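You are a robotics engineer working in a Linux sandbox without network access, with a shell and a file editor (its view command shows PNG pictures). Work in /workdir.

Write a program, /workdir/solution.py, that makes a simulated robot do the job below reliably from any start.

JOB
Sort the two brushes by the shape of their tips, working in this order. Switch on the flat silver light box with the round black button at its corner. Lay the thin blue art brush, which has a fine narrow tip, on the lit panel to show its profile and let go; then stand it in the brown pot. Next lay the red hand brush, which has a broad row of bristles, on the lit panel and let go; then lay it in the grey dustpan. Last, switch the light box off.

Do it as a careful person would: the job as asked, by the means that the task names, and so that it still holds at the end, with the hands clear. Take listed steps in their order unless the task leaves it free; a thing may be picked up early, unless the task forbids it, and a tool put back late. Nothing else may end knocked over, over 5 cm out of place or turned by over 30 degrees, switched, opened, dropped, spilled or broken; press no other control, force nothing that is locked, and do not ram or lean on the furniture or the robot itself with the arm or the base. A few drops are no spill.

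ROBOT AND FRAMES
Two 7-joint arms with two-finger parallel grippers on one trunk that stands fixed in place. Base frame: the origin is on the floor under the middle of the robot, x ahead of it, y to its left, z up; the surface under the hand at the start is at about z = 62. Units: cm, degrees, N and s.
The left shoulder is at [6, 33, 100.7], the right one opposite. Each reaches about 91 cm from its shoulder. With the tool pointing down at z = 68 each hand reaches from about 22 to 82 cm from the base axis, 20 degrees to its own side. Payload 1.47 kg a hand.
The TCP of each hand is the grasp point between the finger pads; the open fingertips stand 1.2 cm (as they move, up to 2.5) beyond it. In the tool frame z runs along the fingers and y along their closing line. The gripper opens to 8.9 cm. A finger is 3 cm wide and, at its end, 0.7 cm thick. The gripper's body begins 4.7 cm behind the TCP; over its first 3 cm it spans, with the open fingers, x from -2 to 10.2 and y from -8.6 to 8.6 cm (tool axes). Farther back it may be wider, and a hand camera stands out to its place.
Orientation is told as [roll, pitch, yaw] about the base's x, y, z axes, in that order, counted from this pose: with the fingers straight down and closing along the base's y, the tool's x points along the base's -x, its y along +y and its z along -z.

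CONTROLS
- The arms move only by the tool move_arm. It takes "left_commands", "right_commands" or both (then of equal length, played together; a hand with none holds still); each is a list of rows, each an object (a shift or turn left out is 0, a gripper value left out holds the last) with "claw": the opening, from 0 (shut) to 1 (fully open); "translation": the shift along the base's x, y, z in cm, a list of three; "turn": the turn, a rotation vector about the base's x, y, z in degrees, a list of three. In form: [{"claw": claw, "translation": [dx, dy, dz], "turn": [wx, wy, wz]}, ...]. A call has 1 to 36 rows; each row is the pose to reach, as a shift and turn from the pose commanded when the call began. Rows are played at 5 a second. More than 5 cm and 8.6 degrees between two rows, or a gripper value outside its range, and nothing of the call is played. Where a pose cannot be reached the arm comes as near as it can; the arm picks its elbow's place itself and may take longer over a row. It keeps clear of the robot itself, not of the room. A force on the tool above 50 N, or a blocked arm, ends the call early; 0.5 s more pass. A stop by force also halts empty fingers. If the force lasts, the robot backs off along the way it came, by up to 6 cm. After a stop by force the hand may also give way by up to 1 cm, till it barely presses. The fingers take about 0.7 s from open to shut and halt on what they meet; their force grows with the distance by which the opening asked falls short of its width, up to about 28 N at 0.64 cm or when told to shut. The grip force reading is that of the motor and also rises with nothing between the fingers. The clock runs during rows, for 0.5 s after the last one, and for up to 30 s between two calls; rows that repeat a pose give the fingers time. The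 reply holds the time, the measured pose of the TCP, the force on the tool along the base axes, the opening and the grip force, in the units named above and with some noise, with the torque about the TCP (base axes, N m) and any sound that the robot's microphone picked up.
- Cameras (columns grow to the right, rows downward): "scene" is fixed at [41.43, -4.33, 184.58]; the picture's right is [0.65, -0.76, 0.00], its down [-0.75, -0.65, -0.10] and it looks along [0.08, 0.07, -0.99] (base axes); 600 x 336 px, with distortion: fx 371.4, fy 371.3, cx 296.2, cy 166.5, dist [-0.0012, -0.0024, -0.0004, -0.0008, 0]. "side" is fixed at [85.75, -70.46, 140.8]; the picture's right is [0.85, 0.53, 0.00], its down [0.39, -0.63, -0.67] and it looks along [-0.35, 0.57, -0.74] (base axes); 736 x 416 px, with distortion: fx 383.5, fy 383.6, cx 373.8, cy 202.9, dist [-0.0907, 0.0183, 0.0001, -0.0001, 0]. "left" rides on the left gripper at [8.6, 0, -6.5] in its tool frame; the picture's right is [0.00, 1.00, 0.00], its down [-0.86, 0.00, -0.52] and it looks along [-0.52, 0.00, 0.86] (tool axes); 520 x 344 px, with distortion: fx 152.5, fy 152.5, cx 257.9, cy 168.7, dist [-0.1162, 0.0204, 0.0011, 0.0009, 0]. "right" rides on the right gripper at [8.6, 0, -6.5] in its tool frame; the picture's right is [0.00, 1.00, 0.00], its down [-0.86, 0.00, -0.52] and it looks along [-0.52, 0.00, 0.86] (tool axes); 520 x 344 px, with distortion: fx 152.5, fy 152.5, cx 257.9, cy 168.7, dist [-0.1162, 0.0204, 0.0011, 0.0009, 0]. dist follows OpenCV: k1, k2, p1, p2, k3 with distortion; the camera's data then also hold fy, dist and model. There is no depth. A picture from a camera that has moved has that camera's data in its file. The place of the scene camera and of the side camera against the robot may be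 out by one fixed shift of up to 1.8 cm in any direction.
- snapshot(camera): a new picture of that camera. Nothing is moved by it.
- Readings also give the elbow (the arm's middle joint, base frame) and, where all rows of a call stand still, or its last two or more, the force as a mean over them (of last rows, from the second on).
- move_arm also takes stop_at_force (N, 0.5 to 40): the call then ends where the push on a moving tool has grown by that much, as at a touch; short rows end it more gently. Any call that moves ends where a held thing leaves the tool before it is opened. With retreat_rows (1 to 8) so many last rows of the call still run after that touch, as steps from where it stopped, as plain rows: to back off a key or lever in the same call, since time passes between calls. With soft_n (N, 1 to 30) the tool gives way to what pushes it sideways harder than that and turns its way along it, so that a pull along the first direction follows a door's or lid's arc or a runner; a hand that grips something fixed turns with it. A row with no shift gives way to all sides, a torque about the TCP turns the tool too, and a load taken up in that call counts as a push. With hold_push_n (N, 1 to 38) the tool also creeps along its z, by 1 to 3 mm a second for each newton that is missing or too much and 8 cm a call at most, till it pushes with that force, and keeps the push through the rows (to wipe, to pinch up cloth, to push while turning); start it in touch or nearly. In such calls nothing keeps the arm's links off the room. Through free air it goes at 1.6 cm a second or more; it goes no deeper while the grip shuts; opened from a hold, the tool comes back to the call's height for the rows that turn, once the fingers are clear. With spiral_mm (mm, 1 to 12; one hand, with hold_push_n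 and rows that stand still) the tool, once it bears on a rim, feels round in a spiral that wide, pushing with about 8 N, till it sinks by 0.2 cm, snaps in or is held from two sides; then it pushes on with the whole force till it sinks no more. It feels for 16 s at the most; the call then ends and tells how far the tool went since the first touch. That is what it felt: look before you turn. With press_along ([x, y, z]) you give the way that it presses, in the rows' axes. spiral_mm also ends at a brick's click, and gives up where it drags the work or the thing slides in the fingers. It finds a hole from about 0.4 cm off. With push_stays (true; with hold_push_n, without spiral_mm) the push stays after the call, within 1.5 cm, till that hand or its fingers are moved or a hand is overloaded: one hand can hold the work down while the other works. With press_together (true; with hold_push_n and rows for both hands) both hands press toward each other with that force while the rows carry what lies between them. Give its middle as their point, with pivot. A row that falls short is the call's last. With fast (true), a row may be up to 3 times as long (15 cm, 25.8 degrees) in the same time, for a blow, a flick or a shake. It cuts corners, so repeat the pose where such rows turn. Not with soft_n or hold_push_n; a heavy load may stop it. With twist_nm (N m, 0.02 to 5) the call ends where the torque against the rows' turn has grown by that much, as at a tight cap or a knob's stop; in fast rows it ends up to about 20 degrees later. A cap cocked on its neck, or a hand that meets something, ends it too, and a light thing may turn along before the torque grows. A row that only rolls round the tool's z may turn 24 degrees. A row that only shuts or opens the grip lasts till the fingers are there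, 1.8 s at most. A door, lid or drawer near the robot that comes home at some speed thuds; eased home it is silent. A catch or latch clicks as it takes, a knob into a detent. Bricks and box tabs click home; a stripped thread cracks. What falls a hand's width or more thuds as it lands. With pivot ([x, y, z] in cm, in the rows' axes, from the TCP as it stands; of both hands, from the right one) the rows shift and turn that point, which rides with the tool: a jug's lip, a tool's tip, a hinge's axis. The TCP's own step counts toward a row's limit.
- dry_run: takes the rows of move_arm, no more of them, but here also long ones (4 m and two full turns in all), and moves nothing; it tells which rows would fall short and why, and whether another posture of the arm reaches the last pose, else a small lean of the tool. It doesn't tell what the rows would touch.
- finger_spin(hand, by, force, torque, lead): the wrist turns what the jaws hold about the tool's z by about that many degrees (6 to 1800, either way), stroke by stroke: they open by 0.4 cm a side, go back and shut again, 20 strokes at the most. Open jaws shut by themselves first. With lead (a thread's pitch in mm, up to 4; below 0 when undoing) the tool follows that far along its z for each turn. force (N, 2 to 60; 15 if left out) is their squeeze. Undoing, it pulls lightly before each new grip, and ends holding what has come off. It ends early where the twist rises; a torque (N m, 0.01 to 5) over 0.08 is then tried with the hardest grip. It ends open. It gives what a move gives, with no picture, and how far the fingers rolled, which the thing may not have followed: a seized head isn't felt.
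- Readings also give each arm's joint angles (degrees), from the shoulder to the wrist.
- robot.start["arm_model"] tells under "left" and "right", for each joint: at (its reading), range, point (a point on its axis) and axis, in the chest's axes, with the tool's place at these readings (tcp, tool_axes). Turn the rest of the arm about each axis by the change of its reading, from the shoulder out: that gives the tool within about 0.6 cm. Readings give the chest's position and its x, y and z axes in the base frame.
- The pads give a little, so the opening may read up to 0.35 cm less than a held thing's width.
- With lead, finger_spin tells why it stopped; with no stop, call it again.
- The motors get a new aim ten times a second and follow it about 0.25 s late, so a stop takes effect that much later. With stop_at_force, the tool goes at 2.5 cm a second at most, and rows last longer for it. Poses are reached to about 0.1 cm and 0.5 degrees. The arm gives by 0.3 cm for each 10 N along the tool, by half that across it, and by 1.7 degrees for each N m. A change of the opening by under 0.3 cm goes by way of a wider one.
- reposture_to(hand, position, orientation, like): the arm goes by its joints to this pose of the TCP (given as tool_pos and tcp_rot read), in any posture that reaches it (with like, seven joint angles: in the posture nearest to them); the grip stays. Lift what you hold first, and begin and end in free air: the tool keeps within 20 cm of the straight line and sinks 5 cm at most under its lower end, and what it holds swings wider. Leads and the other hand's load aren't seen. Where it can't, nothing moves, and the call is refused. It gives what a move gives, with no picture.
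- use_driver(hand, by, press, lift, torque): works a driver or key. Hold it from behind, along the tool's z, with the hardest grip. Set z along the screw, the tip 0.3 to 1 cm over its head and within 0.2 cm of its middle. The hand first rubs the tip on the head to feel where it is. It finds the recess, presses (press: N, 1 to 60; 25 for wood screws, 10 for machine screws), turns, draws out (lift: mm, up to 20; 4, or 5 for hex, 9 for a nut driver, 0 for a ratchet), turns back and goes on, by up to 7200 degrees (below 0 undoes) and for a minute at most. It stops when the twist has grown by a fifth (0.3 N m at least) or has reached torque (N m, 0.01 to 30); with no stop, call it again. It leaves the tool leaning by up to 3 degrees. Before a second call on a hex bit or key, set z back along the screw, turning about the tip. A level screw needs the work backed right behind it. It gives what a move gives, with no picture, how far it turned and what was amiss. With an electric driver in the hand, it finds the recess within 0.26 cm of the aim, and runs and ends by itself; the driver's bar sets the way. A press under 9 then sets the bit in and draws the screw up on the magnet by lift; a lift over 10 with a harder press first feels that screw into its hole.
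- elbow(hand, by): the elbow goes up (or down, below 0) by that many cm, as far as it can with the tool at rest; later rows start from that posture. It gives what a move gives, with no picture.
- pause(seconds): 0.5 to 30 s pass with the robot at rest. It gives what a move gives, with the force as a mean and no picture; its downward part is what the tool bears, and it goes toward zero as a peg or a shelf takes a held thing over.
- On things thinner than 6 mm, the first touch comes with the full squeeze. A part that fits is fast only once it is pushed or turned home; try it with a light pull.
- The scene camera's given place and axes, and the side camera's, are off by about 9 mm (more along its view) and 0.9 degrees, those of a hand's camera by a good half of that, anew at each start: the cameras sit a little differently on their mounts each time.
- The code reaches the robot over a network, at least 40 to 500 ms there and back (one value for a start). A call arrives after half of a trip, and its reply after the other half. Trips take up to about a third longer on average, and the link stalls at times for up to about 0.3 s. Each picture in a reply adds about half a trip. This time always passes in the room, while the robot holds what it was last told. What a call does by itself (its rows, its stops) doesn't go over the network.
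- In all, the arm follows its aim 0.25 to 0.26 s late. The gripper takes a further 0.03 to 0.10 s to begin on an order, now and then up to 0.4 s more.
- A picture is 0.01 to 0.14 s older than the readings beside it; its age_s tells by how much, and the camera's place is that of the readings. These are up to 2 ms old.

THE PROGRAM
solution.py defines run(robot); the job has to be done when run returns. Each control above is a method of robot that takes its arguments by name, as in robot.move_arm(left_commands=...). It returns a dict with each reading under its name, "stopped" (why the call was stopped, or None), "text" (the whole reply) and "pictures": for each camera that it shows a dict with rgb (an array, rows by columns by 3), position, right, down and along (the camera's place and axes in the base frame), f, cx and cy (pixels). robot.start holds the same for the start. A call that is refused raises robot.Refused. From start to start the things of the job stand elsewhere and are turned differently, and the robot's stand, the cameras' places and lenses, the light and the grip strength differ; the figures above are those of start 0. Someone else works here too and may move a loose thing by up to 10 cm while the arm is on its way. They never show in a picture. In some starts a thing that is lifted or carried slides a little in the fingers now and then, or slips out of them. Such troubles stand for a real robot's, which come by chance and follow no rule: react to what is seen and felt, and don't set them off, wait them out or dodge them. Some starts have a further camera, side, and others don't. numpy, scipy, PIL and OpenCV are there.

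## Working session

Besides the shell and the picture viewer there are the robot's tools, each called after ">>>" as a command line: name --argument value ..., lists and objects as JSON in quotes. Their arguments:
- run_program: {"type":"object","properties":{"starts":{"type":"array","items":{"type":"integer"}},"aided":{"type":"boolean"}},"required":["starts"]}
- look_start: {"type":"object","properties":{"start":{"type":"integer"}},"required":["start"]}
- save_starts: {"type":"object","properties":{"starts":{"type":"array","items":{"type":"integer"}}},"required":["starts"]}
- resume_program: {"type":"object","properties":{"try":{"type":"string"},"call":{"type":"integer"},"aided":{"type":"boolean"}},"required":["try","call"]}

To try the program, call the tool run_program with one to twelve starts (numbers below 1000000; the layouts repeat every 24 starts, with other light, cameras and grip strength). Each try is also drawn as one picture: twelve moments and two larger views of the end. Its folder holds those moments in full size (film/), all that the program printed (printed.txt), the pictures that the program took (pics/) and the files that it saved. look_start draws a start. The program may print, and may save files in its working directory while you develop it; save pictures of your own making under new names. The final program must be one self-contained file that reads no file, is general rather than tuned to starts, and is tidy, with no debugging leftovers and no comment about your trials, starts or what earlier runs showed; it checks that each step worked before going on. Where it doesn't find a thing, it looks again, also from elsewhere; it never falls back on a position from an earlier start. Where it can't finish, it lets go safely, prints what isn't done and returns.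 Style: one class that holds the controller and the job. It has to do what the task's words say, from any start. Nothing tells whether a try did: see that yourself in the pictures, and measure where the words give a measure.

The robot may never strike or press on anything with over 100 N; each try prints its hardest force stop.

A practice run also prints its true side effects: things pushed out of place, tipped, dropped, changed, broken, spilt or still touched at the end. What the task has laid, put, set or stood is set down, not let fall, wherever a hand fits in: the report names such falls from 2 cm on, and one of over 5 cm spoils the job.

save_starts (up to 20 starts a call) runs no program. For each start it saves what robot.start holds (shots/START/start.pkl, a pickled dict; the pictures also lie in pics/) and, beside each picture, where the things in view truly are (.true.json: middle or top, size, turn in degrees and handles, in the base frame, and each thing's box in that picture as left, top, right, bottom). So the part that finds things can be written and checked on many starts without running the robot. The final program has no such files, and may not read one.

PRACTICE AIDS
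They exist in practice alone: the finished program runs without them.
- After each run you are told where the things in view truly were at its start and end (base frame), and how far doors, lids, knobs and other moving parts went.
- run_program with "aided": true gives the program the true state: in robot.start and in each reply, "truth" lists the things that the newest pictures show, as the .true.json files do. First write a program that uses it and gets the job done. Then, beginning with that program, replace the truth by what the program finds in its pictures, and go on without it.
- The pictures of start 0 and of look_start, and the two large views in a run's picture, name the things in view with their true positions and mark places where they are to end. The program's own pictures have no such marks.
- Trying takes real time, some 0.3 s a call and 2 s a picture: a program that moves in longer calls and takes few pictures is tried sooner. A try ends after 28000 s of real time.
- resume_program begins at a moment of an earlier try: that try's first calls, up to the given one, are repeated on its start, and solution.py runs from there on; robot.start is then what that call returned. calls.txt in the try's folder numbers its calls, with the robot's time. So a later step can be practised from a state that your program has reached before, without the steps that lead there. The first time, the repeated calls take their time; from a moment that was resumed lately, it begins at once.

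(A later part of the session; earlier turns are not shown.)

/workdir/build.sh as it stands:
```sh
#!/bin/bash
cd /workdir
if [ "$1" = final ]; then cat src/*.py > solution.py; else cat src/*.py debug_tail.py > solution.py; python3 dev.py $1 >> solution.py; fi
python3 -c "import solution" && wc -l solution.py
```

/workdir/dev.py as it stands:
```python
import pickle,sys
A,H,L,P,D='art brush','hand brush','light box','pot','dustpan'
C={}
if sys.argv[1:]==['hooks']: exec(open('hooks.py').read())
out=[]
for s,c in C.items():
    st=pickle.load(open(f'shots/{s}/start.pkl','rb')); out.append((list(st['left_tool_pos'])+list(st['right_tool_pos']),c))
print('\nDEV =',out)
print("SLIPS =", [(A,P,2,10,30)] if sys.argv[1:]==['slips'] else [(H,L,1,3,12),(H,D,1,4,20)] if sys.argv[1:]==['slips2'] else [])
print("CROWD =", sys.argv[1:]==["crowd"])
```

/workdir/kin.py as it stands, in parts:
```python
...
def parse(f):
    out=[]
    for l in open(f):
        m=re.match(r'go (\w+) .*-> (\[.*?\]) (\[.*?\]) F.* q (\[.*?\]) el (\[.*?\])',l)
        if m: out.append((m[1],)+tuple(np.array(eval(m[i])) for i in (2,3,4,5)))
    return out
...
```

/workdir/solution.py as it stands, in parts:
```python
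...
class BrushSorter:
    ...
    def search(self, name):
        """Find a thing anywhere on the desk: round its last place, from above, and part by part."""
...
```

```bash
cd /workdir && grep -n "CROWD" runs/041_start14/printed.txt; sed -n '/^#80 /,/^#113 /p' runs/041_start14/printed.txt | grep -v "pot:\|dustpan:" | cut -c1-170; cat f1.txt f2.txt | wc -l
```

```text
47:CROWD [ 38.1  21.7  62.  224.5] [ 50.2  26.5  62.  394.5] [-12.   5.   0.]
78:CROWDED gap 1.7
#80 move l t204 p[42.27, 39.76, 77.43] r[-0.1, -56.0, 90.2] F[-0.6, 1.0, 0.2] w0.89 q[-6, 22, 22, 138, -67, 71, -20] stopped in row 24 (left hand): the force on the tool 
   set_down [] -> 0.3492377275873366  (0.0s)
#81 snap left
   in hand: off [0.5 0.1 0.2] tilt 78
#82 move l t207 p[42.25, 39.77, 77.43] r[0.0, -56.0, 90.2] F[0.1, 0.5, 0.5] w3.06 q[-6, 22, 22, 138, -67, 71, -20] 
#83 move l t209 p[42.22, 29.8, 84.23] r[-0.1, -56.0, 90.2] F[-0.2, 0.1, 0.1] w3.06 q[2, 17, 30, 130, -52, 83, -25] 
#84 snap left
   hand brush: False [50.7 27.3 62.  34.1]  d0.7 sc [0] 
   art brush: True [ 42.3  38.8  62.  268.5] standing brush d0.8 sc [0, (0.71, 1.0)] err [ 0.3 -3.2] 176 tilt 55
   plan_grasp ['hand brush', 'light box'] -> (inf, None, None, 0)  (1.8s)
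Setback: no way to take the hand brush
#85 elbo l t213 p[42.21, 29.82, 84.22] r[0.0, -56.0, 90.2] F[-0.2, -0.3, 0.2] w3.06 q[2, 17, 30, 130, -52, 83, -25] 
#86 move l t218 p[44.7, 16.84, 84.03] r[-0.2, -20.2, 59.9] F[0.9, 1.0, 0.0] w8.87 q[11, 3, 20, 137, -31, 44, -66] 
#87 snap left
   hand brush: True [49.8 25.9 62.  36. ]  d1.0 sc [(0.9, 1.0), 0, (0.57, 1.0), 0] err [-0.1 -0.4] 2 tilt 6
   plan_grasp ['hand brush', 'light box'] -> (np.float64(26.847079405028225), 'right', array([ -0.2,   0. ,   6.6, 180. , -30. ]), 30)  (2.3s)
#88 elbo l t224 p[44.7, 16.83, 84.04] r[-0.2, -20.2, 59.9] F[0.9, -0.2, 0.4] w8.87 q[11, 3, 20, 137, -31, 44, -66] 
#89 move l t228 p[44.99, 32.98, 109.65] r[0.0, -0.2, 27.9] F[-0.2, -0.2, -0.4] w8.87 q[3, -17, -2, 113, -1, 84, -151] 
#90 move r t232 p[47.57, 19.82, 78.94] r[-0.1, 29.8, -114.0] F[0.7, -0.3, -0.3] w8.09 q[45, 39, 8, 105, 21, 8, -36] 
#91 snap right
   hand brush: True [50.7 27.3 62.  35.3]  d1.1 sc [(0.88, 0.88), 0, 0, 0] err [0.8 1. ] 1 tilt 6
   plan_grasp ['hand brush', 'light box'] -> (inf, None, None, 0)  (2.9s)
Setback: no way to take the hand brush
#92 move r t243 p[44.86, -32.89, 109.55] r[0.0, 0.2, -28.3] F[0.4, -0.7, -0.5] w8.89 q[4, -17, -3, 113, -1, 84, -151] 
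#93 move l t247 p[44.71, 16.84, 84.15] r[-0.2, -20.1, 59.7] F[-0.5, 0.6, 0.5] w8.87 q[9, 3, 22, 138, -31, 44, -66] 
#94 snap left
   hand brush: True [49.8 26.  62.  36. ]  d1.0 sc [(0.9, 1.0), 0, (0.58, 1.0), 0] err [-0.1 -0.3] 2 tilt 6
   plan_grasp ['hand brush', 'light box'] -> (np.float64(27.712111158971435), 'right', array([ -0.2,   0. ,   6.6, 180. , -30. ]), 30)  (3.2s)
#95 elbo l t254 p[44.7, 16.84, 84.15] r[-0.3, -20.1, 59.7] F[-0.7, -0.6, -0.3] w8.87 q[9, 3, 22, 138, -31, 44, -66] 
#96 move l t257 p[45.07, 33.08, 109.9] r[-0.1, -0.1, 27.8] F[-0.3, -0.5, -0.6] w8.87 q[2, -17, -1, 112, 0, 84, -152] 
#97 move r t262 p[47.86, 19.98, 78.96] r[0.0, 30.0, -113.9] F[0.4, 0.0, -0.4] w8.08 q[46, 39, 7, 104, 23, 8, -38] 
#98 snap right
   hand brush: True [50.6 27.2 62.  35.1]  d1.1 sc [(0.87, 0.88), 0, 0, 0] err [0.7 0.9] 1 tilt 6
#99 move r t267 p[49.06, 22.53, 76.16] r[0.0, 30.0, -114.8] F[-0.3, -0.2, 0.5] w8.08 q[50, 47, 4, 95, 25, 9, -37] 
#100 move r t272 p[50.94, 26.77, 68.35] r[-0.1, 30.0, -114.8] F[1.0, 0.8, 0.3] w8.08 q[52, 65, 3, 75, 23, 11, -34] 
#101 snap right
   between_fingers ['right', 'hand brush'] -> True  (0.0s)
#102 move r t275 p[50.9, 26.79, 68.37] r[-0.2, 30.0, -114.8] F[-0.6, -0.9, -0.3] w3.6 q[52, 65, 3, 75, 23, 11, -34] 
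#103 move r t276 p[50.94, 26.77, 68.38] r[-0.2, 30.0, -114.8] F[-0.3, 0.0, -0.5] w6.38 q[52, 65, 3, 75, 23, 11, -34] 
#104 move r t279 p[48.3, 21.24, 78.53] r[-0.2, 30.0, -114.8] F[0.1, -0.3, 0.6] w6.38 q[49, 42, 5, 100, 24, 10, -36] 
   plan_grasp ['hand brush', 'light box'] -> (np.float64(20.8170447790362), 'right', array([-0. ,  0. ,  6.5,  0. , 25. ]), 30)  (3.0s)
#105 move r t287 p[40.16, 4.28, 88.29] r[0.1, 2.1, 168.5] F[-0.3, 0.2, -0.4] w8.16 q[36, 12, 13, 117, -6, 50, 64] 
#106 move r t292 p[52.14, 21.94, 79.49] r[0.0, -25.1, 95.2] F[0.4, 1.0, -0.2] w8.16 q[43, 50, 4, 78, 26, 39, 111] 
#107 snap right
   hand brush: True [51.  25.9 62.  65. ]  d0.7 sc [(0.94, 1.0), 0, (0.53, 1.0), 0] err [0.6 0.1] -1 tilt 0
#108 move r t297 p[51.88, 22.18, 76.52] r[0.0, -25.2, 95.2] F[-0.1, -0.7, 0.5] w8.16 q[43, 53, 4, 77, 27, 36, 110] 
#109 move r t302 p[51.43, 25.95, 68.33] r[0.0, -25.1, 95.3] F[0.2, -0.9, 0.4] w8.16 q[46, 69, 4, 62, 26, 34, 112] 
#110 snap right
   between_fingers ['right', 'hand brush'] -> False  (0.0s)
Setback: the hand brush is not between the fingers
#111 move r t305 p[51.88, 22.27, 76.12] r[0.0, -25.1, 95.2] F[0.8, 0.3, 0.3] w8.16 q[44, 54, 4, 77, 27, 36, 110] 
#112 move r t308 p[51.11, 13.96, 83.82] r[0.0, -19.9, 90.0] F[-0.7, -0.4, -0.6] w8.82 q[44, 34, -1, 95, 24, 39, 116] 
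#113 snap right
38
```

```bash
cd /workdir && while pgrep -f fz.py >/dev/null; do sleep 5; done; cat fz2.out; awk 'length>120{print FILENAME": "FNR}' src/*.py; cat src/20_arm.py
```

```text
ok 48 of 48; wall: 0.8 1.1 1.4 2.6 2.7 4.0 4.2 4.2 4.3 4.3 4.5 5.3 5.7 5.9 5.9 6.0 6.8 7.0 7.6 7.8  swivel: 48 48 52 53 54 66 71 71 
14 ok wall 0.8 ('travel<rest<approach', array([ 49., -23., -38])) calls 99 sw 26 el 6 re 1/0 DROP [ 41 21 62 -228] A; #26 A lost 31s
16 ok wall 1.4 ('travel<rest<approach', array([ 38., -20., -31])) calls 99 sw 22 el 6 re 1/0 DROP [ 40 24 62 -281] A; #26 A lost 33s
20 ok wall 2.7 ('travel<rest<approach', array([ 37., -20., -30])) calls 135 sw 43 el 5 re 0/0 MOVE art [ 69 -0 64 -261]; #39 A gone; MOVE art [ 61 -3 64 -223]; #64 A gone 46s
39 ok wall 12.4 calls 122 sw 29 el 7 re 1/0 DROP [ 64 -13 62 -447] A; #42 A lost; #48 no clear way for right hand; DROP [ 51 -48 64 -241] brush on its right; #99 H lost 36s
40 ok wall 2.6 ('travel<rest<approach', array([ 31., -19., -25])) calls 139 sw 28 el 8 re 1/0 DROP [48 1 62 85] A; #45 A lost; MOVE art [ 63 -11 64 -255]; #68 A gone 45s
44 ok wall 1.1 ('reposture_to<straighten<survey', array([116., -25., -87])) calls 132 sw 32 el 3 re 2/0 MOVE art [ 63 -4 64 -217]; #40 A gone; MOVE art [ 73 3 64 -228]; #65 A gone; DROP [ 45 -7 62 -263] brush on its right; #95 H lost 40s
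    # ------------------------------------------------------------------ model of the arms

    def arm_model(self, hand):
        """An arm's joints and tool in the base frame, at the model's own joint angles."""
        model = self.robot.start["arm_model"][hand]
        chest = np.array(self.readings["chest position"])
        turn = np.array(self.readings["chest axes"])
        axes = np.array(model["axis"]) @ turn
        return {"at": np.array(model["at"]), "range": np.array(model["range"]),
                "points": np.array(model["point"]) @ turn + chest,
                "axes": axes / np.linalg.norm(axes, axis=1, keepdims=True),
                "tcp": np.array(model["tcp"]) @ turn + chest,
                "tool": (np.array(model["tool_axes"]) @ turn).T}

    def joints(self, hand):
        return np.array(self.readings[hand + "_joint angles"])

    def opening(self, hand):
        return self.readings[hand + "_width"]

    def measured(self, hand):
        """The TCP's place and axes."""
        turn = Rotation.from_euler("xyz", self.readings[hand + "_tcp_rot"], degrees=True)
        return np.array(self.readings[hand + "_tool_pos"]), turn.as_matrix() @ TOOL_DOWN

    def pose(self, hand):
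        _, pitch, yaw = self.readings[hand + "_tcp_rot"]
        pose = np.array([*self.readings[hand + "_tool_pos"], yaw, -pitch])
        return self.wound(hand, pose, self.joints(hand)[6])

    def azimuth(self, hand, pose):
        offset = pose[..., :2] - self.arms[hand]["points"][1, :2]
        return np.degrees(np.arctan2(offset[..., 1], offset[..., 0]))

    def wound(self, hand, pose, wrist=0.0):
        """Poses with yaw counted as the last joint winds, so that a steady turn keeps off its stops."""
        pose = np.array(pose, float)
        middle = self.azimuth(hand, pose) + SIDE[hand] * (wrist + 180)
        pose[..., 3] = middle + self.wrap(pose[..., 3] - middle)
        return pose

    def chain(self, hand, joints):
        """TCP, tool axes, and each joint's point and axis, for rows of joint angles."""
        arm = self.arms[hand]
        turn = np.tile(np.eye(3), (len(joints), 1, 1))
        shift = np.zeros((len(joints), 3))
        points, axes = [], []
        for point, axis, angle in zip(arm["points"], arm["axes"], np.radians(joints - arm["at"]).T):
            points.append(turn @ point + shift)
            axes.append(turn @ axis)
            cross = np.cross(np.eye(3), axis)
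            angle = angle[:, None, None]
            turn = turn @ (np.eye(3) + np.sin(angle) * cross + (1 - np.cos(angle)) * (cross @ cross))
            shift = points[-1] - turn @ point
        return turn @ arm["tcp"] + shift, turn @ arm["tool"], np.stack(points, 1), np.stack(axes, 1)

    def follow(self, hand, joints, paths, swivel=1.0):
        """Joint angles and misses along tool paths [path, step, 5], by least joint motion.

        That is how the arm itself moves; with swivel 0 the third joint is held still.
        """
        joints = np.tile(joints, (len(paths), 1)) if joints.ndim == 1 else joints
        ease = np.array([1, 1, swivel, 1, 1, 1, 1])
        trail, misses = [], []
        for goal in paths.transpose(1, 0, 2):
            goal_axes = self.tool_axes(goal)
            for _ in range(2):
                tcp, tool, points, axes = self.chain(hand, joints)
                twist = np.cross(tool, goal_axes, axis=1).sum(2) / 2
                error = np.hstack([goal[:, :3] - tcp, 30 * twist])
                rates = np.concatenate([np.cross(axes, tcp[:, None] - points), 30 * axes], 2) * ease[:, None]
                normal = rates.transpose(0, 2, 1) @ rates + np.eye(6)
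                step = np.degrees(rates @ np.linalg.solve(normal, error[..., None]))[..., 0] * ease
                joints = joints + step / np.maximum(1, np.abs(step).max(1, keepdims=True) / 25)
            trail.append(joints)
            misses.append(np.linalg.norm(error, axis=1))
        return np.stack(trail, 1), np.stack(misses, 1)

    def posture(self, hand, poses):
        """Joint angles and misses for rows of tool poses, with the elbow straight above the arm."""
        azimuth = self.azimuth(hand, poses)
        joints = np.tile([0.0, 25, 0, 105, 0, 50, 0], (len(poses), 1))
        joints[:, 0] = -SIDE[hand] * azimuth
        joints[:, 6] = self.wrap(SIDE[hand] * (poses[:, 3] - azimuth) - 180)
        trail, misses = self.follow(hand, joints, np.repeat(poses[:, None], 4, 1), swivel=0.0)
        return trail[:, -1], misses[:, -1]

    @staticmethod
    def finger_reach(opening):
        """How far the fingertips stand beyond the TCP."""
        return np.sqrt(5.5 ** 2 - (opening / 2 - 0.9) ** 2) - 3.0

    def hand_balls(self, opening):
        """Balls [x, y, z, radius] that fill the gripper and its camera, in the tool frame."""
        tip, inner = self.finger_reach(opening), opening / 2
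        finger = [(x, inner + 0.4, tip - 0.6, 0.55) for x in (-1, 0, 1)]
        finger += [(x, inner + 0.6, tip - back, 0.75) for x in (-0.8, 0.8) for back in (1.6, 2.7)]
        finger += [(x, inner + 1.1, tip - 4.1, 1.1) for x in (-0.6, 0.6)]
        finger += [(0, inner + 2.5, tip - 6.1, 1.4), (0, 0.77 * inner + 4.1, -0.5 * inner - 4.7, 1.3)]
        half = finger + [(x, y, -5.8, 1.45) for x in (-1, 1) for y in (1.2, 3.6)] + [(0, 2.4, -10.0, 3.8)]
        body = [(0, 0, -15, 4.6), (-5, 0, -12, 3.6), (0, 0, -20, 5.0),
                (5, 0, -13, 2.0), (7, 0, -10.5, 1.8), (8.6, 0, -7.3, 2.6)]
        return np.array(half + [(x, -y, z, r) for x, y, z, r in half] + body)

    def arm_balls(self, hand, joints, carried):
        """Balls [row, ball, 4] that fill the arm's links, followed by those riding on the tool."""
        tcp, tool, points, axes = self.chain(hand, joints)
        links = points[:, LINK_BALLS[:, 0].astype(int)] + SIDE[hand] * LINK_BALLS[:, 2:] @ axes[:, 2:]
        riding = tcp[:, None] + carried[:, :3] @ tool.transpose(0, 2, 1)
        middles, radii = np.concatenate([links, riding], 1), np.append(LINK_BALLS[:, 1], carried[:, 3])
        return np.dstack([middles, np.broadcast_to(radii, middles.shape[:2])])

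    def thing_balls(self, name):
        """Balls that fill a brush, in its own frame."""
        balls = []
        for block in self.solids[self.form.get(name, name)][1]:
            middle, half = np.array(block[:3]), np.array(block[3:6])
            radius = half.min()
            spans = [np.linspace(-h, h, 1 + int(np.ceil(h))) for h in half - radius]
            balls.append(self.grid(*spans, radius) + [*middle, 0])
        return np.vstack(balls)

    def carried_balls(self, hand):
        """What the hand holds and the gripper itself, in the tool frame."""
        balls = self.hand_balls(self.opening(hand))
        if hand != self.holder:
            return balls
        load = self.thing_balls(self.held)
        load[:, :3] = (load[:, :3] - self.grasp[:3]) @ self.tool_axes(self.grasp)
        return np.vstack([load, balls])

    def present_balls(self, hand):
        return self.arm_balls(hand, self.joints(hand)[None], self.carried_balls(hand))[0]
```

```bash
cd /workdir && ./build.sh final && python3 - <<'EOF'
import ast,re
src=open('solution.py').read(); t=ast.parse(src)
defs=[n.name for n in ast.walk(t) if isinstance(n,ast.FunctionDef)]
consts=[x.id for n in t.body if isinstance(n,ast.Assign) for tg in n.targets for x in ast.walk(tg) if isinstance(x,ast.Name)]
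attrs={n.attr for n in ast.walk(t) if isinstance(n,ast.Attribute) and isinstance(n.ctx,ast.Store)}
print('unused',[d for d in defs+consts+list(attrs) if len(re.findall(r'\b'+d+r'\b',src))<2])
for f in ast.walk(t):
    if isinstance(f,ast.FunctionDef):
        st={n.id for n in ast.walk(f) if isinstance(n,ast.Name) and isinstance(n.ctx,ast.Store)}|{a.arg for a in f.args.args}
        ld={n.id for n in ast.walk(f) if isinstance(n,ast.Name) and isinstance(n.ctx,ast.Load)}
        u=st-ld-{'_','self','cls'}
        if u: print(f.name,u)
print('classes',[n.name for n in t.body if isinstance(n,ast.ClassDef)])
print([l.strip() for l in src.splitlines() if re.search(r'open\(|truth|pickle|print\(|sleep',l)])
EOF
md5sum solution.py
```

```text
1440 solution.py
unused ['__init__']
classes ['BrushSorter']
['print("Setback:", trouble)', 'print("Not done: " + "; ".join(step[0] for step in steps) if steps else "The job is done.")']
592b737695fdba6bb721d04c4b0a16ec  solution.py
```

>>> run_program --starts '[149,150,151,152,153,154,155,156,157,158,159,160]'

```text
start 149: the program ran to its end; ended at 244 s after 91 calls; force stops 0; side effects: none; picture: runs/042_start149/film.png
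truly, at the start (base frame, cm): light box power button middle [58.0, -6.5, 64.2], slid to -0.0 (shut 0.0, open 0.2); art brush middle [39.4, 19.4, 62.5], turned -84.0 degrees; light box top top [72.9, 10.0, 64.2], turned -90.0 degrees; brush water pot middle [42.5, 41.5, 66.2], turned -96.0 degrees; hand brush middle [45.9, -12.1, 65.9], turned 112.0 degrees; dustpan middle [76.8, -31.7, 65.2], turned 174.0 degrees; light box middle [72.0, 10.0, 63.1], turned -90.0 degrees; desk lamp middle [80.5, 40.0, 84.8], turned -65.0 degrees; paper blending stump middle [66.0, 43.0, 62.7], turned -90.0 degrees
truly, at the end (base frame, cm): light box power button middle [58.0, -6.5, 64.2], slid to -0.0 (shut 0.0, open 0.2); art brush middle [42.0, 45.2, 71.9], turned 103.0 degrees; light box top top [72.9, 10.0, 64.2], turned -90.0 degrees; brush water pot middle [42.5, 41.5, 66.2], turned -96.0 degrees; hand brush middle [70.0, -33.9, 66.3], turned 54.0 degrees; dustpan middle [76.8, -31.7, 65.2], turned 174.0 degrees
truly, parts that move: light box power button slides from 0 (shut) to 2 (open) mm: -0 at the start, -0 to 1.4 on the way, -0 at the end; top plan chest drawer slides from 0 (shut) to 613 (open) mm: 0 at the start, 0 to 0 on the way, 0 at the end; second plan chest drawer slides from 0 (shut) to 613 (open) mm: 0 at the start, 0 to 0 on the way, 0 at the end; third plan chest drawer slides from 0 (shut) to 613 (open) mm: 0 at the start, 0 to 0 on the way, 0 at the end; fourth plan chest drawer slides from 0 (shut) to 613 (open) mm: 0 at the start, 0 to 0 on the way, 0 at the end; desk lamp switch slides from 0 (shut) to 2 (open) mm: -0 at the start, -0 to -0 on the way, -0 at the end
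The job is done.

start 150: the program ran to its end; ended at 220 s after 87 calls; force stops 0; side effects: none; picture: runs/042_start150/film.png
truly, at the start (base frame, cm): light box power button middle [63.0, -16.5, 64.2], slid to -0.0 (shut 0.0, open 0.2); art brush middle [50.8, 26.9, 62.5], turned -1.0 degrees; light box top top [77.9, 0.0, 64.2], turned -90.0 degrees; brush water pot middle [56.5, 40.5, 66.2], turned -5.0 degrees; hand brush middle [54.3, 4.4, 65.9], turned -99.0 degrees; dustpan middle [60.6, -40.3, 65.2], turned 12.0 degrees; paper blending stump middle [71.0, 33.0, 62.7], turned -90.0 degrees; desk lamp middle [85.5, 30.0, 84.8], turned -65.0 degrees
truly, at the end (base frame, cm): light box power button middle [63.0, -16.5, 64.2], slid to -0.0 (shut 0.0, open 0.2); art brush middle [58.4, 43.7, 71.9], turned 65.0 degrees; light box top top [77.9, 0.0, 64.2], turned -90.0 degrees; brush water pot middle [56.5, 40.5, 66.2], turned -5.0 degrees; hand brush middle [65.5, -35.3, 66.3], turned -97.0 degrees; dustpan middle [60.6, -40.3, 65.2], turned 12.0 degrees
truly, parts that move: light box power button slides from 0 (shut) to 2 (open) mm: -0 at the start, -0 to 1.4 on the way, -0 at the end; top plan chest drawer slides from 0 (shut) to 613 (open) mm: 0 at the start, 0 to 0 on the way, 0 at the end; second plan chest drawer slides from 0 (shut) to 613 (open) mm: 0 at the start, 0 to 0 on the way, 0 at the end; third plan chest drawer slides from 0 (shut) to 613 (open) mm: 0 at the start, 0 to 0 on the way, 0 at the end; desk lamp switch slides from 0 (shut) to 2 (open) mm: -0 at the start, -0 to -0 on the way, -0 at the end; fourth plan chest drawer slides from 0 (shut) to 613 (open) mm: 0 at the start, 0 to 0 on the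 way, 0 at the end
The job is done.

start 151: the program ran to its end; ended at 235 s after 90 calls; force stops 0; side effects: none; picture: runs/042_start151/film.png
truly, at the start (base frame, cm): light box power button middle [58.0, -11.5, 64.2], slid to -0.0 (shut 0.0, open 0.2); art brush middle [44.1, 23.6, 62.5], turned 47.0 degrees; light box top top [72.9, 5.0, 64.2], turned -90.0 degrees; brush water pot middle [41.9, 38.5, 66.2], turned -84.0 degrees; hand brush middle [46.0, -1.9, 65.9], turned -90.0 degrees; dustpan middle [73.1, -35.6, 65.2], turned -2.0 degrees; paper blending stump middle [66.0, 38.0, 62.7], turned -90.0 degrees; light box middle [72.0, 5.0, 63.1], turned -90.0 degrees
truly, at the end (base frame, cm): light box power button middle [58.0, -11.5, 64.2], slid to -0.0 (shut 0.0, open 0.2); art brush middle [41.3, 42.2, 71.9], turned 107.0 degrees; light box top top [72.9, 5.0, 64.2], turned -90.0 degrees; brush water pot middle [41.9, 38.5, 66.2], turned -84.0 degrees; hand brush middle [78.3, -32.0, 66.3], turned -112.0 degrees; dustpan middle [73.1, -35.6, 65.2], turned -2.0 degrees
truly, parts that move: light box power button slides from 0 (shut) to 2 (open) mm: -0 at the start, -0 to 1.4 on the way, -0 at the end; top plan chest drawer slides from 0 (shut) to 613 (open) mm: 0 at the start, 0 to 0 on the way, 0 at the end; second plan chest drawer slides from 0 (shut) to 613 (open) mm: 0 at the start, 0 to 0 on the way, 0 at the end; third plan chest drawer slides from 0 (shut) to 613 (open) mm: 0 at the start, 0 to 0 on the way, 0 at the end; desk lamp switch slides from 0 (shut) to 2 (open) mm: -0 at the start, -0 to -0 on the way, -0 at the end; fourth plan chest drawer slides from 0 (shut) to 613 (open) mm: 0 at the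 start, 0 to 0 on the way, 0 at the end
The job is done.

start 152: the program ran to its end; ended at 262 s after 98 calls; force stops 0; side effects: none; picture: runs/042_start152/film.png
truly, at the start (base frame, cm): light box power button middle [63.0, -6.5, 64.2], slid to -0.0 (shut 0.0, open 0.2); art brush middle [48.5, 20.3, 62.5], turned -52.0 degrees; light box top top [77.9, 10.0, 64.2], turned -90.0 degrees; brush water pot middle [59.4, 37.4, 66.2], turned -174.0 degrees; hand brush middle [48.1, -6.8, 65.9], turned -92.0 degrees; dustpan middle [71.5, -26.9, 65.2], turned -174.0 degrees; cotton rag middle [43.5, -66.4, 80.3], its own corners [[31.5, -55.3, 80.3], [32.0, -76.9, 80.4], [53.9, -76.6, 80.3], [53.5, -55.1, 80.5]], 100% lying open
truly, at the end (base frame, cm): light box power button middle [63.0, -6.5, 64.2], slid to -0.0 (shut 0.0, open 0.2); art brush middle [62.7, 35.6, 71.9], turned -26.0 degrees; light box top top [77.9, 10.0, 64.2], turned -90.0 degrees; brush water pot middle [59.4, 37.4, 66.2], turned -174.0 degrees; hand brush middle [62.9, -27.1, 66.3], turned 133.0 degrees; dustpan middle [71.5, -26.9, 65.2], turned -174.0 degrees; fixative sprayer trigger middle [19.5, -65.7, 98.0], turned to -0.0 degrees (shut 0.0, open 20.0); fixative sprayer middle [21.0, -63.0, 91.2], turned 60.0 degrees; cotton rag middle [43.5, -66.4, 80.3], its own corners [[31.5, -55.3, 80.3], [32.0, -76.9, 80.4], [53.9, -76.6, 80.3], [53.5, -55.1, 80.5]], 100% lying open
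truly, parts that move: light box power button slides from 0 (shut) to 2 (open) mm: -0 at the start, -0 to 1.4 on the way, -0 at the end; fixative sprayer trigger turns from 0 (shut) to 20 (open) degrees: -0 at the start, -0 to -0 on the way, -0 at the end; top plan chest drawer slides from 0 (shut) to 613 (open) mm: 0 at the start, 0 to 0 on the way, 0 at the end; second plan chest drawer slides from 0 (shut) to 613 (open) mm: 0 at the start, 0 to 0 on the way, 0 at the end; third plan chest drawer slides from 0 (shut) to 613 (open) mm: 0 at the start, 0 to 0 on the way, 0 at the end; fourth plan chest drawer slides from 0 (shut) to 613 (open) mm: 0 at the start, 0 to 0 on the way, 0 at the end; desk lamp switch slides from 0 (shut) to 2 (open) mm: -0 at the start, -0 to -0 on the way, -0 at the end
Setback: the art brush is not between the fingers
The job is done.

start 153: the program ran to its end; ended at 222 s after 84 calls; force stops 0; side effects: none; picture: runs/042_start153/film.png
truly, at the start (base frame, cm): art brush middle [37.5, 4.2, 62.5], turned 90.0 degrees; light box top top [72.9, 10.0, 64.2], turned -90.0 degrees; brush water pot middle [50.9, 49.8, 66.2], turned 131.0 degrees; hand brush middle [46.0, 3.1, 65.9], turned -90.0 degrees; dustpan middle [81.6, -30.4, 65.2], turned 162.0 degrees; light box middle [72.0, 10.0, 63.1], turned -90.0 degrees; paper blending stump middle [66.0, 43.0, 62.7], turned -90.0 degrees
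truly, at the end (base frame, cm): light box power button middle [58.0, -6.5, 64.2], slid to -0.0 (shut 0.0, open 0.2); art brush middle [51.6, 53.5, 71.8], turned 79.0 degrees; light box top top [72.9, 10.0, 64.2], turned -90.0 degrees; brush water pot middle [50.9, 49.8, 66.2], turned 131.0 degrees; hand brush middle [73.5, -29.1, 66.3], turned -146.0 degrees; dustpan middle [81.6, -30.4, 65.2], turned 162.0 degrees
truly, parts that move: top plan chest drawer slides from 0 (shut) to 613 (open) mm: 0 at the start, 0 to 0 on the way, 0 at the end; light box power button slides from 0 (shut) to 2 (open) mm: -0 at the start, -0 to 1.4 on the way, -0 at the end; second plan chest drawer slides from 0 (shut) to 613 (open) mm: 0 at the start, 0 to 0 on the way, 0 at the end; third plan chest drawer slides from 0 (shut) to 613 (open) mm: 0 at the start, 0 to 0 on the way, 0 at the end; fourth plan chest drawer slides from 0 (shut) to 613 (open) mm: 0 at the start, 0 to 0 on the way, 0 at the end; desk lamp switch slides from 0 (shut) to 2 (open) mm: -0 at the start, -0 to -0 on the way, -0 at the end
The job is done.

start 154: the program ran to its end; ended at 266 s after 94 calls; force stops 0; side effects: none; picture: runs/042_start154/film.png
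truly, at the start (base frame, cm): light box power button middle [58.0, -6.5, 64.2], slid to -0.0 (shut 0.0, open 0.2); art brush middle [40.6, 29.9, 62.5], turned -87.0 degrees; light box top top [72.9, 10.0, 64.2], turned -90.0 degrees; brush water pot middle [41.9, 52.7, 66.2], turned 157.0 degrees; hand brush middle [46.0, 3.1, 65.9], turned -90.0 degrees; dustpan middle [64.2, -27.0, 65.2], turned 0.0 degrees
truly, at the end (base frame, cm): light box power button middle [58.0, -6.5, 64.2], slid to -0.0 (shut 0.0, open 0.2); art brush middle [42.3, 56.4, 71.8], turned 85.0 degrees; light box top top [72.9, 10.0, 64.2], turned -90.0 degrees; brush water pot middle [41.9, 52.7, 66.2], turned 157.0 degrees; hand brush middle [70.0, -23.8, 66.3], turned -111.0 degrees; dustpan middle [64.2, -27.0, 65.2], turned 0.0 degrees; cotton rag middle [38.5, -66.4, 80.3], its own corners [[26.5, -55.3, 80.3], [27.0, -76.9, 80.4], [48.9, -76.6, 80.3], [48.5, -55.1, 80.5]], 100% lying open
truly, parts that move: light box power button slides from 0 (shut) to 2 (open) mm: -0 at the start, -0 to 1.3 on the way, -0 at the end; top plan chest drawer slides from 0 (shut) to 613 (open) mm: 0 at the start, 0 to 0 on the way, 0 at the end; second plan chest drawer slides from 0 (shut) to 613 (open) mm: 0 at the start, 0 to 0 on the way, 0 at the end; third plan chest drawer slides from 0 (shut) to 613 (open) mm: 0 at the start, 0 to 0 on the way, 0 at the end; fourth plan chest drawer slides from 0 (shut) to 613 (open) mm: 0 at the start, 0 to 0 on the way, 0 at the end
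The job is done.

start 155: the program ran to its end; ended at 219 s after 86 calls; force stops 0; side effects: none; picture: runs/042_start155/film.png
truly, at the start (base frame, cm): light box power button middle [58.0, -6.5, 64.2], slid to -0.0 (shut 0.0, open 0.2); art brush middle [51.7, 15.5, 62.5], turned 87.0 degrees; light box top top [72.9, 10.0, 64.2], turned -90.0 degrees; brush water pot middle [41.4, 53.3, 66.2], turned -18.0 degrees; hand brush middle [46.0, 3.1, 65.9], turned -90.0 degrees; dustpan middle [61.6, -30.8, 65.2], turned -3.0 degrees
truly, at the end (base frame, cm): light box power button middle [58.0, -6.5, 64.2], slid to -0.0 (shut 0.0, open 0.2); art brush middle [39.8, 56.6, 71.8], turned 114.0 degrees; light box top top [72.9, 10.0, 64.2], turned -90.0 degrees; brush water pot middle [41.4, 53.3, 66.2], turned -18.0 degrees; hand brush middle [66.9, -27.1, 66.3], turned -113.0 degrees; dustpan middle [61.6, -30.8, 65.2], turned -3.0 degrees; cotton rag middle [38.5, -66.4, 80.3], its own corners [[26.5, -55.3, 80.3], [27.0, -76.9, 80.4], [48.9, -76.6, 80.3], [48.5, -55.1, 80.5]], 100% lying open
truly, parts that move: light box power button slides from 0 (shut) to 2 (open) mm: -0 at the start, -0 to 1.3 on the way, -0 at the end; top plan chest drawer slides from 0 (shut) to 613 (open) mm: 0 at the start, 0 to 0 on the way, 0 at the end; second plan chest drawer slides from 0 (shut) to 613 (open) mm: 0 at the start, 0 to 0 on the way, 0 at the end; third plan chest drawer slides from 0 (shut) to 613 (open) mm: 0 at the start, 0 to 0 on the way, 0 at the end; desk lamp switch slides from 0 (shut) to 2 (open) mm: -0 at the start, -0 to -0 on the way, -0 at the end; fourth plan chest drawer slides from 0 (shut) to 613 (open)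 mm: 0 at the start, 0 to 0 on the way, 0 at the end
The job is done.

start 156: the program ran to its end; ended at 257 s after 97 calls; force stops 0; side effects: none; picture: runs/042_start156/film.png
truly, at the start (base frame, cm): light box power button middle [58.0, -16.5, 64.2], slid to -0.0 (shut 0.0, open 0.2); art brush middle [41.5, 6.3, 62.5], turned -93.0 degrees; light box top top [72.9, 0.0, 64.2], turned -90.0 degrees; brush water pot middle [48.2, 19.1, 66.2], turned 80.0 degrees; hand brush middle [46.0, -6.9, 65.9], turned -90.0 degrees; dustpan middle [67.2, -40.9, 65.2], turned 0.0 degrees
truly, at the end (base frame, cm): light box power button middle [58.0, -16.5, 64.2], slid to -0.0 (shut 0.0, open 0.2); art brush middle [51.9, 19.5, 71.8], turned 7.0 degrees; light box top top [72.9, 0.0, 64.2], turned -90.0 degrees; brush water pot middle [48.2, 19.1, 66.2], turned 80.0 degrees; hand brush middle [71.8, -36.6, 66.3], turned -110.0 degrees; dustpan middle [67.2, -40.9, 65.2], turned 0.0 degrees
truly, parts that move: light box power button slides from 0 (shut) to 2 (open) mm: -0 at the start, -0 to 1.4 on the way, -0 at the end; top plan chest drawer slides from 0 (shut) to 613 (open) mm: 0 at the start, 0 to 0 on the way, 0 at the end; second plan chest drawer slides from 0 (shut) to 613 (open) mm: 0 at the start, 0 to 0 on the way, 0 at the end; third plan chest drawer slides from 0 (shut) to 613 (open) mm: 0 at the start, 0 to 0 on the way, 0 at the end; desk lamp switch slides from 0 (shut) to 2 (open) mm: -0 at the start, -0 to -0 on the way, -0 at the end
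The job is done.

start 157: the program ran to its end; ended at 299 s after 111 calls; force stops 0; side effects: none; picture: runs/042_start157/film.png
truly, at the start (base frame, cm): light box power button middle [53.0, -11.5, 64.2], slid to -0.0 (shut 0.0, open 0.2); art brush middle [34.3, 25.5, 62.5], turned -89.0 degrees; light box top top [67.9, 5.0, 64.2], turned -90.0 degrees; brush water pot middle [47.0, 44.7, 66.2], turned 112.0 degrees; hand brush middle [45.5, -0.1, 65.9], turned -81.0 degrees; dustpan middle [53.7, -31.9, 65.2], turned 4.0 degrees; paper blending stump middle [61.0, 38.0, 62.7], turned -90.0 degrees; desk lamp middle [75.5, 35.0, 84.8], turned -65.0 degrees; light box middle [67.0, 5.0, 63.1], turned -90.0 degrees
truly, at the end (base frame, cm): light box power button middle [53.0, -11.5, 64.2], slid to -0.0 (shut 0.0, open 0.2); art brush middle [47.9, 48.3, 71.9], turned 80.0 degrees; light box top top [67.9, 5.0, 64.2], turned -90.0 degrees; brush water pot middle [47.0, 44.7, 66.2], turned 112.0 degrees; hand brush middle [58.4, -27.9, 66.3], turned -107.0 degrees; dustpan middle [53.7, -31.9, 65.2], turned 4.0 degrees
truly, parts that move: light box power button slides from 0 (shut) to 2 (open) mm: -0 at the start, -0 to 1.4 on the way, -0 at the end; top plan chest drawer slides from 0 (shut) to 613 (open) mm: 0 at the start, 0 to 0 on the way, 0 at the end; second plan chest drawer slides from 0 (shut) to 613 (open) mm: 0 at the start, 0 to 0 on the way, 0 at the end; third plan chest drawer slides from 0 (shut) to 613 (open) mm: 0 at the start, 0 to 0 on the way, 0 at the end; desk lamp switch slides from 0 (shut) to 2 (open) mm: -0 at the start, -0 to -0 on the way, -0 at the end; fourth plan chest drawer slides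 from 0 (shut) to 613 (open) mm: 0 at the start, 0 to 0 on the way, 0 at the end
Setback: the art brush is not in the fingers
Setback: the art brush is not between the fingers
The job is done.

start 158: the program ran to its end; ended at 243 s after 89 calls; force stops 0; side effects: none; picture: runs/042_start158/film.png
truly, at the start (base frame, cm): light box power button middle [53.0, -16.5, 64.2], slid to -0.0 (shut 0.0, open 0.2); art brush middle [37.8, 21.8, 62.5], turned -135.0 degrees; light box top top [67.9, 0.0, 64.2], turned -90.0 degrees; brush water pot middle [42.2, 38.3, 66.2], turned -36.0 degrees; hand brush middle [36.2, -18.7, 65.9], turned 80.0 degrees; dustpan middle [65.1, -37.2, 65.2], turned -6.0 degrees; light box middle [67.0, 0.0, 63.1], turned -90.0 degrees; paper blending stump middle [61.0, 33.0, 62.7], turned -90.0 degrees
truly, at the end (base frame, cm): art brush middle [42.1, 42.0, 71.8], turned 91.0 degrees; light box top top [67.9, 0.0, 64.2], turned -90.0 degrees; brush water pot middle [42.2, 38.3, 66.2], turned -36.0 degrees; hand brush middle [69.6, -42.3, 66.3], turned 103.0 degrees; dustpan middle [65.1, -37.2, 65.2], turned -6.0 degrees
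truly, parts that move: light box power button slides from 0 (shut) to 2 (open) mm: -0 at the start, -0 to 1.4 on the way, -0 at the end; top plan chest drawer slides from 0 (shut) to 613 (open) mm: 0 at the start, 0 to 0 on the way, 0 at the end; second plan chest drawer slides from 0 (shut) to 613 (open) mm: 0 at the start, 0 to 0 on the way, 0 at the end; third plan chest drawer slides from 0 (shut) to 613 (open) mm: 0 at the start, 0 to 0 on the way, 0 at the end; desk lamp switch slides from 0 (shut) to 2 (open) mm: -0 at the start, -0 to -0 on the way, -0 at the end
The job is done.

start 159: the program ran to its end; ended at 214 s after 88 calls; force stops 0; side effects: none; picture: runs/042_start159/film.png
truly, at the start (base frame, cm): light box power button middle [32.9, -49.1, 64.2], slid to -0.0 (shut 0.0, open 0.2); art brush middle [37.8, -15.8, 62.5], turned -129.0 degrees; light box top top [55.1, -48.0, 64.2], turned -135.0 degrees; brush water pot middle [69.9, -6.8, 66.2], turned 50.0 degrees; hand brush middle [31.2, -33.9, 65.9], turned -135.0 degrees; dustpan middle [33.4, -80.6, 65.2], turned -50.0 degrees; paper blending stump middle [73.5, -19.8, 62.7], turned -135.0 degrees; light box middle [54.5, -47.4, 63.1], turned -135.0 degrees
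truly, at the end (base frame, cm): light box power button middle [32.9, -49.1, 64.2], slid to -0.0 (shut 0.0, open 0.2); art brush middle [73.4, -5.6, 71.8], turned 23.0 degrees; light box top top [55.1, -48.0, 64.2], turned -135.0 degrees; brush water pot middle [69.9, -6.8, 66.2], turned 50.0 degrees; hand brush middle [39.4, -81.3, 66.3], turned -161.0 degrees; dustpan middle [33.4, -80.6, 65.2], turned -50.0 degrees
truly, parts that move: light box power button slides from 0 (shut) to 2 (open) mm: -0 at the start, -0 to 1.5 on the way, -0 at the end; top plan chest drawer slides from 0 (shut) to 613 (open) mm: 0 at the start, 0 to 0 on the way, 0 at the end; second plan chest drawer slides from 0 (shut) to 613 (open) mm: 0 at the start, 0 to 0 on the way, 0 at the end; third plan chest drawer slides from 0 (shut) to 613 (open) mm: 0 at the start, 0 to 0 on the way, 0 at the end; desk lamp switch slides from 0 (shut) to 2 (open) mm: -0 at the start, -0 to -0 on the way, -0 at the end; fourth plan chest drawer slides from 0 (shut) to 613 (open) mm: 0 at the start, 0 to 0 on the way, 0 at the end
The job is done.

start 160: the program ran to its end; ended at 233 s after 86 calls; force stops 0; side effects: none; picture: runs/042_start160/film.png
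truly, at the start (base frame, cm): light box power button middle [53.0, -16.5, 64.2], slid to -0.0 (shut 0.0, open 0.2); art brush middle [35.8, 24.6, 62.5], turned -121.0 degrees; light box top top [67.9, 0.0, 64.2], turned -90.0 degrees; brush water pot middle [48.4, 38.0, 66.2], turned 19.0 degrees; hand brush middle [37.7, -4.0, 65.9], turned -99.0 degrees; dustpan middle [59.2, -37.0, 65.2], turned 0.0 degrees; light box middle [67.0, 0.0, 63.1], turned -90.0 degrees; paper blending stump middle [61.0, 33.0, 62.7], turned -90.0 degrees; desk lamp middle [75.5, 30.0, 84.8], turned -65.0 degrees; top plan chest drawer middle [60.5, -3.0, 53.2], slid to 0.0 (shut 0.0, open 61.3)
truly, at the end (base frame, cm): light box power button middle [53.0, -16.5, 64.2], slid to -0.0 (shut 0.0, open 0.2); art brush middle [49.7, 41.5, 71.8], turned 71.0 degrees; light box top top [67.9, 0.0, 64.2], turned -90.0 degrees; brush water pot middle [48.4, 38.0, 66.2], turned 19.0 degrees; hand brush middle [64.2, -33.4, 66.3], turned -110.0 degrees; dustpan middle [59.2, -37.0, 65.2], turned 0.0 degrees
truly, parts that move: light box power button slides from 0 (shut) to 2 (open) mm: -0 at the start, -0 to 1.4 on the way, -0 at the end; top plan chest drawer slides from 0 (shut) to 613 (open) mm: 0 at the start, 0 to 0 on the way, 0 at the end; second plan chest drawer slides from 0 (shut) to 613 (open) mm: 0 at the start, 0 to 0 on the way, 0 at the end; third plan chest drawer slides from 0 (shut) to 613 (open) mm: 0 at the start, 0 to 0 on the way, 0 at the end; fourth plan chest drawer slides from 0 (shut) to 613 (open) mm: 0 at the start, 0 to 0 on the way, 0 at the end; desk lamp switch slides from 0 (shut) to 2 (open) mm: -0 at the start, -0 to -0 on the way, -0 at the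 end
The job is done.
```

```bash
cd /workdir && cp solution.py bak/final_1830.py && ls runs/042_start157 runs/042_start157/film; head -50 runs/042_start157/calls.txt | cut -c1-150; ls runs/042_start157/pics | grep png | tr '\n' ' '; cat mont.py
```

```text
runs/042_start157:
calls.txt
film
film.png
pics
printed.txt
solution.py

runs/042_start157/film:
00_0s.png
01_12s.png
02_26s.png
03_50s.png
04_71s.png
05_93s.png
06_120s.png
07_144s.png
08_171s.png
09_216s.png
10_260s.png
11_299s.png
1 0.1 s snapshot
2 0.4 s snapshot
3 0.6 s snapshot
4 5.7 s elbow
5 8.8 s move_arm
6 11.8 s move_arm
7 11.9 s snapshot
8 12.2 s snapshot
9 12.5 s snapshot
10 17.8 s move_arm
11 21.1 s reposture_to
12 22.3 s elbow
13 26.0 s move_arm
14 26.2 s snapshot
15 29.1 s move_arm
16 32.2 s move_arm
17 34.7 s move_arm
18 34.8 s snapshot
19 39.2 s elbow
20 43.6 s move_arm
21 45.3 s reposture_to
22 50.3 s move_arm
23 55.2 s move_arm
24 55.4 s snapshot
25 58.2 s move_arm
26 63.6 s move_arm
27 63.8 s snapshot
28 65.4 s move_arm
29 67.4 s move_arm
30 71.1 s move_arm
31 73.6 s move_arm
32 73.8 s snapshot
33 80.2 s move_arm
34 80.4 s snapshot
35 83.1 s move_arm
36 88.0 s move_arm
37 88.2 s snapshot
38 90.3 s move_arm
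39 93.4 s move_arm
40 93.6 s snapshot
41 96.2 s move_arm
42 96.4 s snapshot
43 104.8 s move_arm
44 109.7 s move_arm
45 109.9 s snapshot
46 112.7 s move_arm
47 118.2 s move_arm
48 118.4 s snapshot
49 120.0 s move_arm
50 122.0 s move_arm
000_left.png 000_right.png 000_scene.png 000_side.png 001_scene.png 002_left.png 003_right.png 009_scene.png 010_left.png 011_right.png 018_left.png 023_left.png 032_right.png 037_right.png 043_right.png 046_right.png 050_right.png 054_right.png 056_right.png 060_right.png 064_right.png 074_right.png 081_left.png 085_left.png 092_left.png 096_left.png 100_left.png 105_right.png 109_right.png 117_right.png 120_right.png 123_right.png 128_right.png 134_right.png 136_right.png 140_right.png import cv2,numpy as np,sys
def mont(ims,cols,labels=None):
    h=max(i.shape[0] for i in ims); w=max(i.shape[1] for i in ims)
    rows=(len(ims)+cols-1)//cols
    M=np.zeros((rows*h,cols*w,3),np.uint8)
    for k,i in enumerate(ims):
        if i.ndim==2: i=cv2.cvtColor(i,cv2.COLOR_GRAY2BGR)
        i=i.copy()
        if labels: cv2.putText(i,str(labels[k]),(4,16),0,0.55,(0,255,255),2)
        M[k//cols*h:k//cols*h+i.shape[0],k%cols*w:k%cols*w+i.shape[1]]=i
    return M
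if __name__=='__main__':
    for c in ['scene','side','left','right']:
        for b in range(2):
            ss=range(b*12,b*12+12)
            ims=[cv2.imread(f'shots/{s}/pics/000_{c}.png') for s in ss]
            cv2.imwrite(f'v/{c}{b}.jpg',mont(ims,3,list(ss)),[1,92])
```

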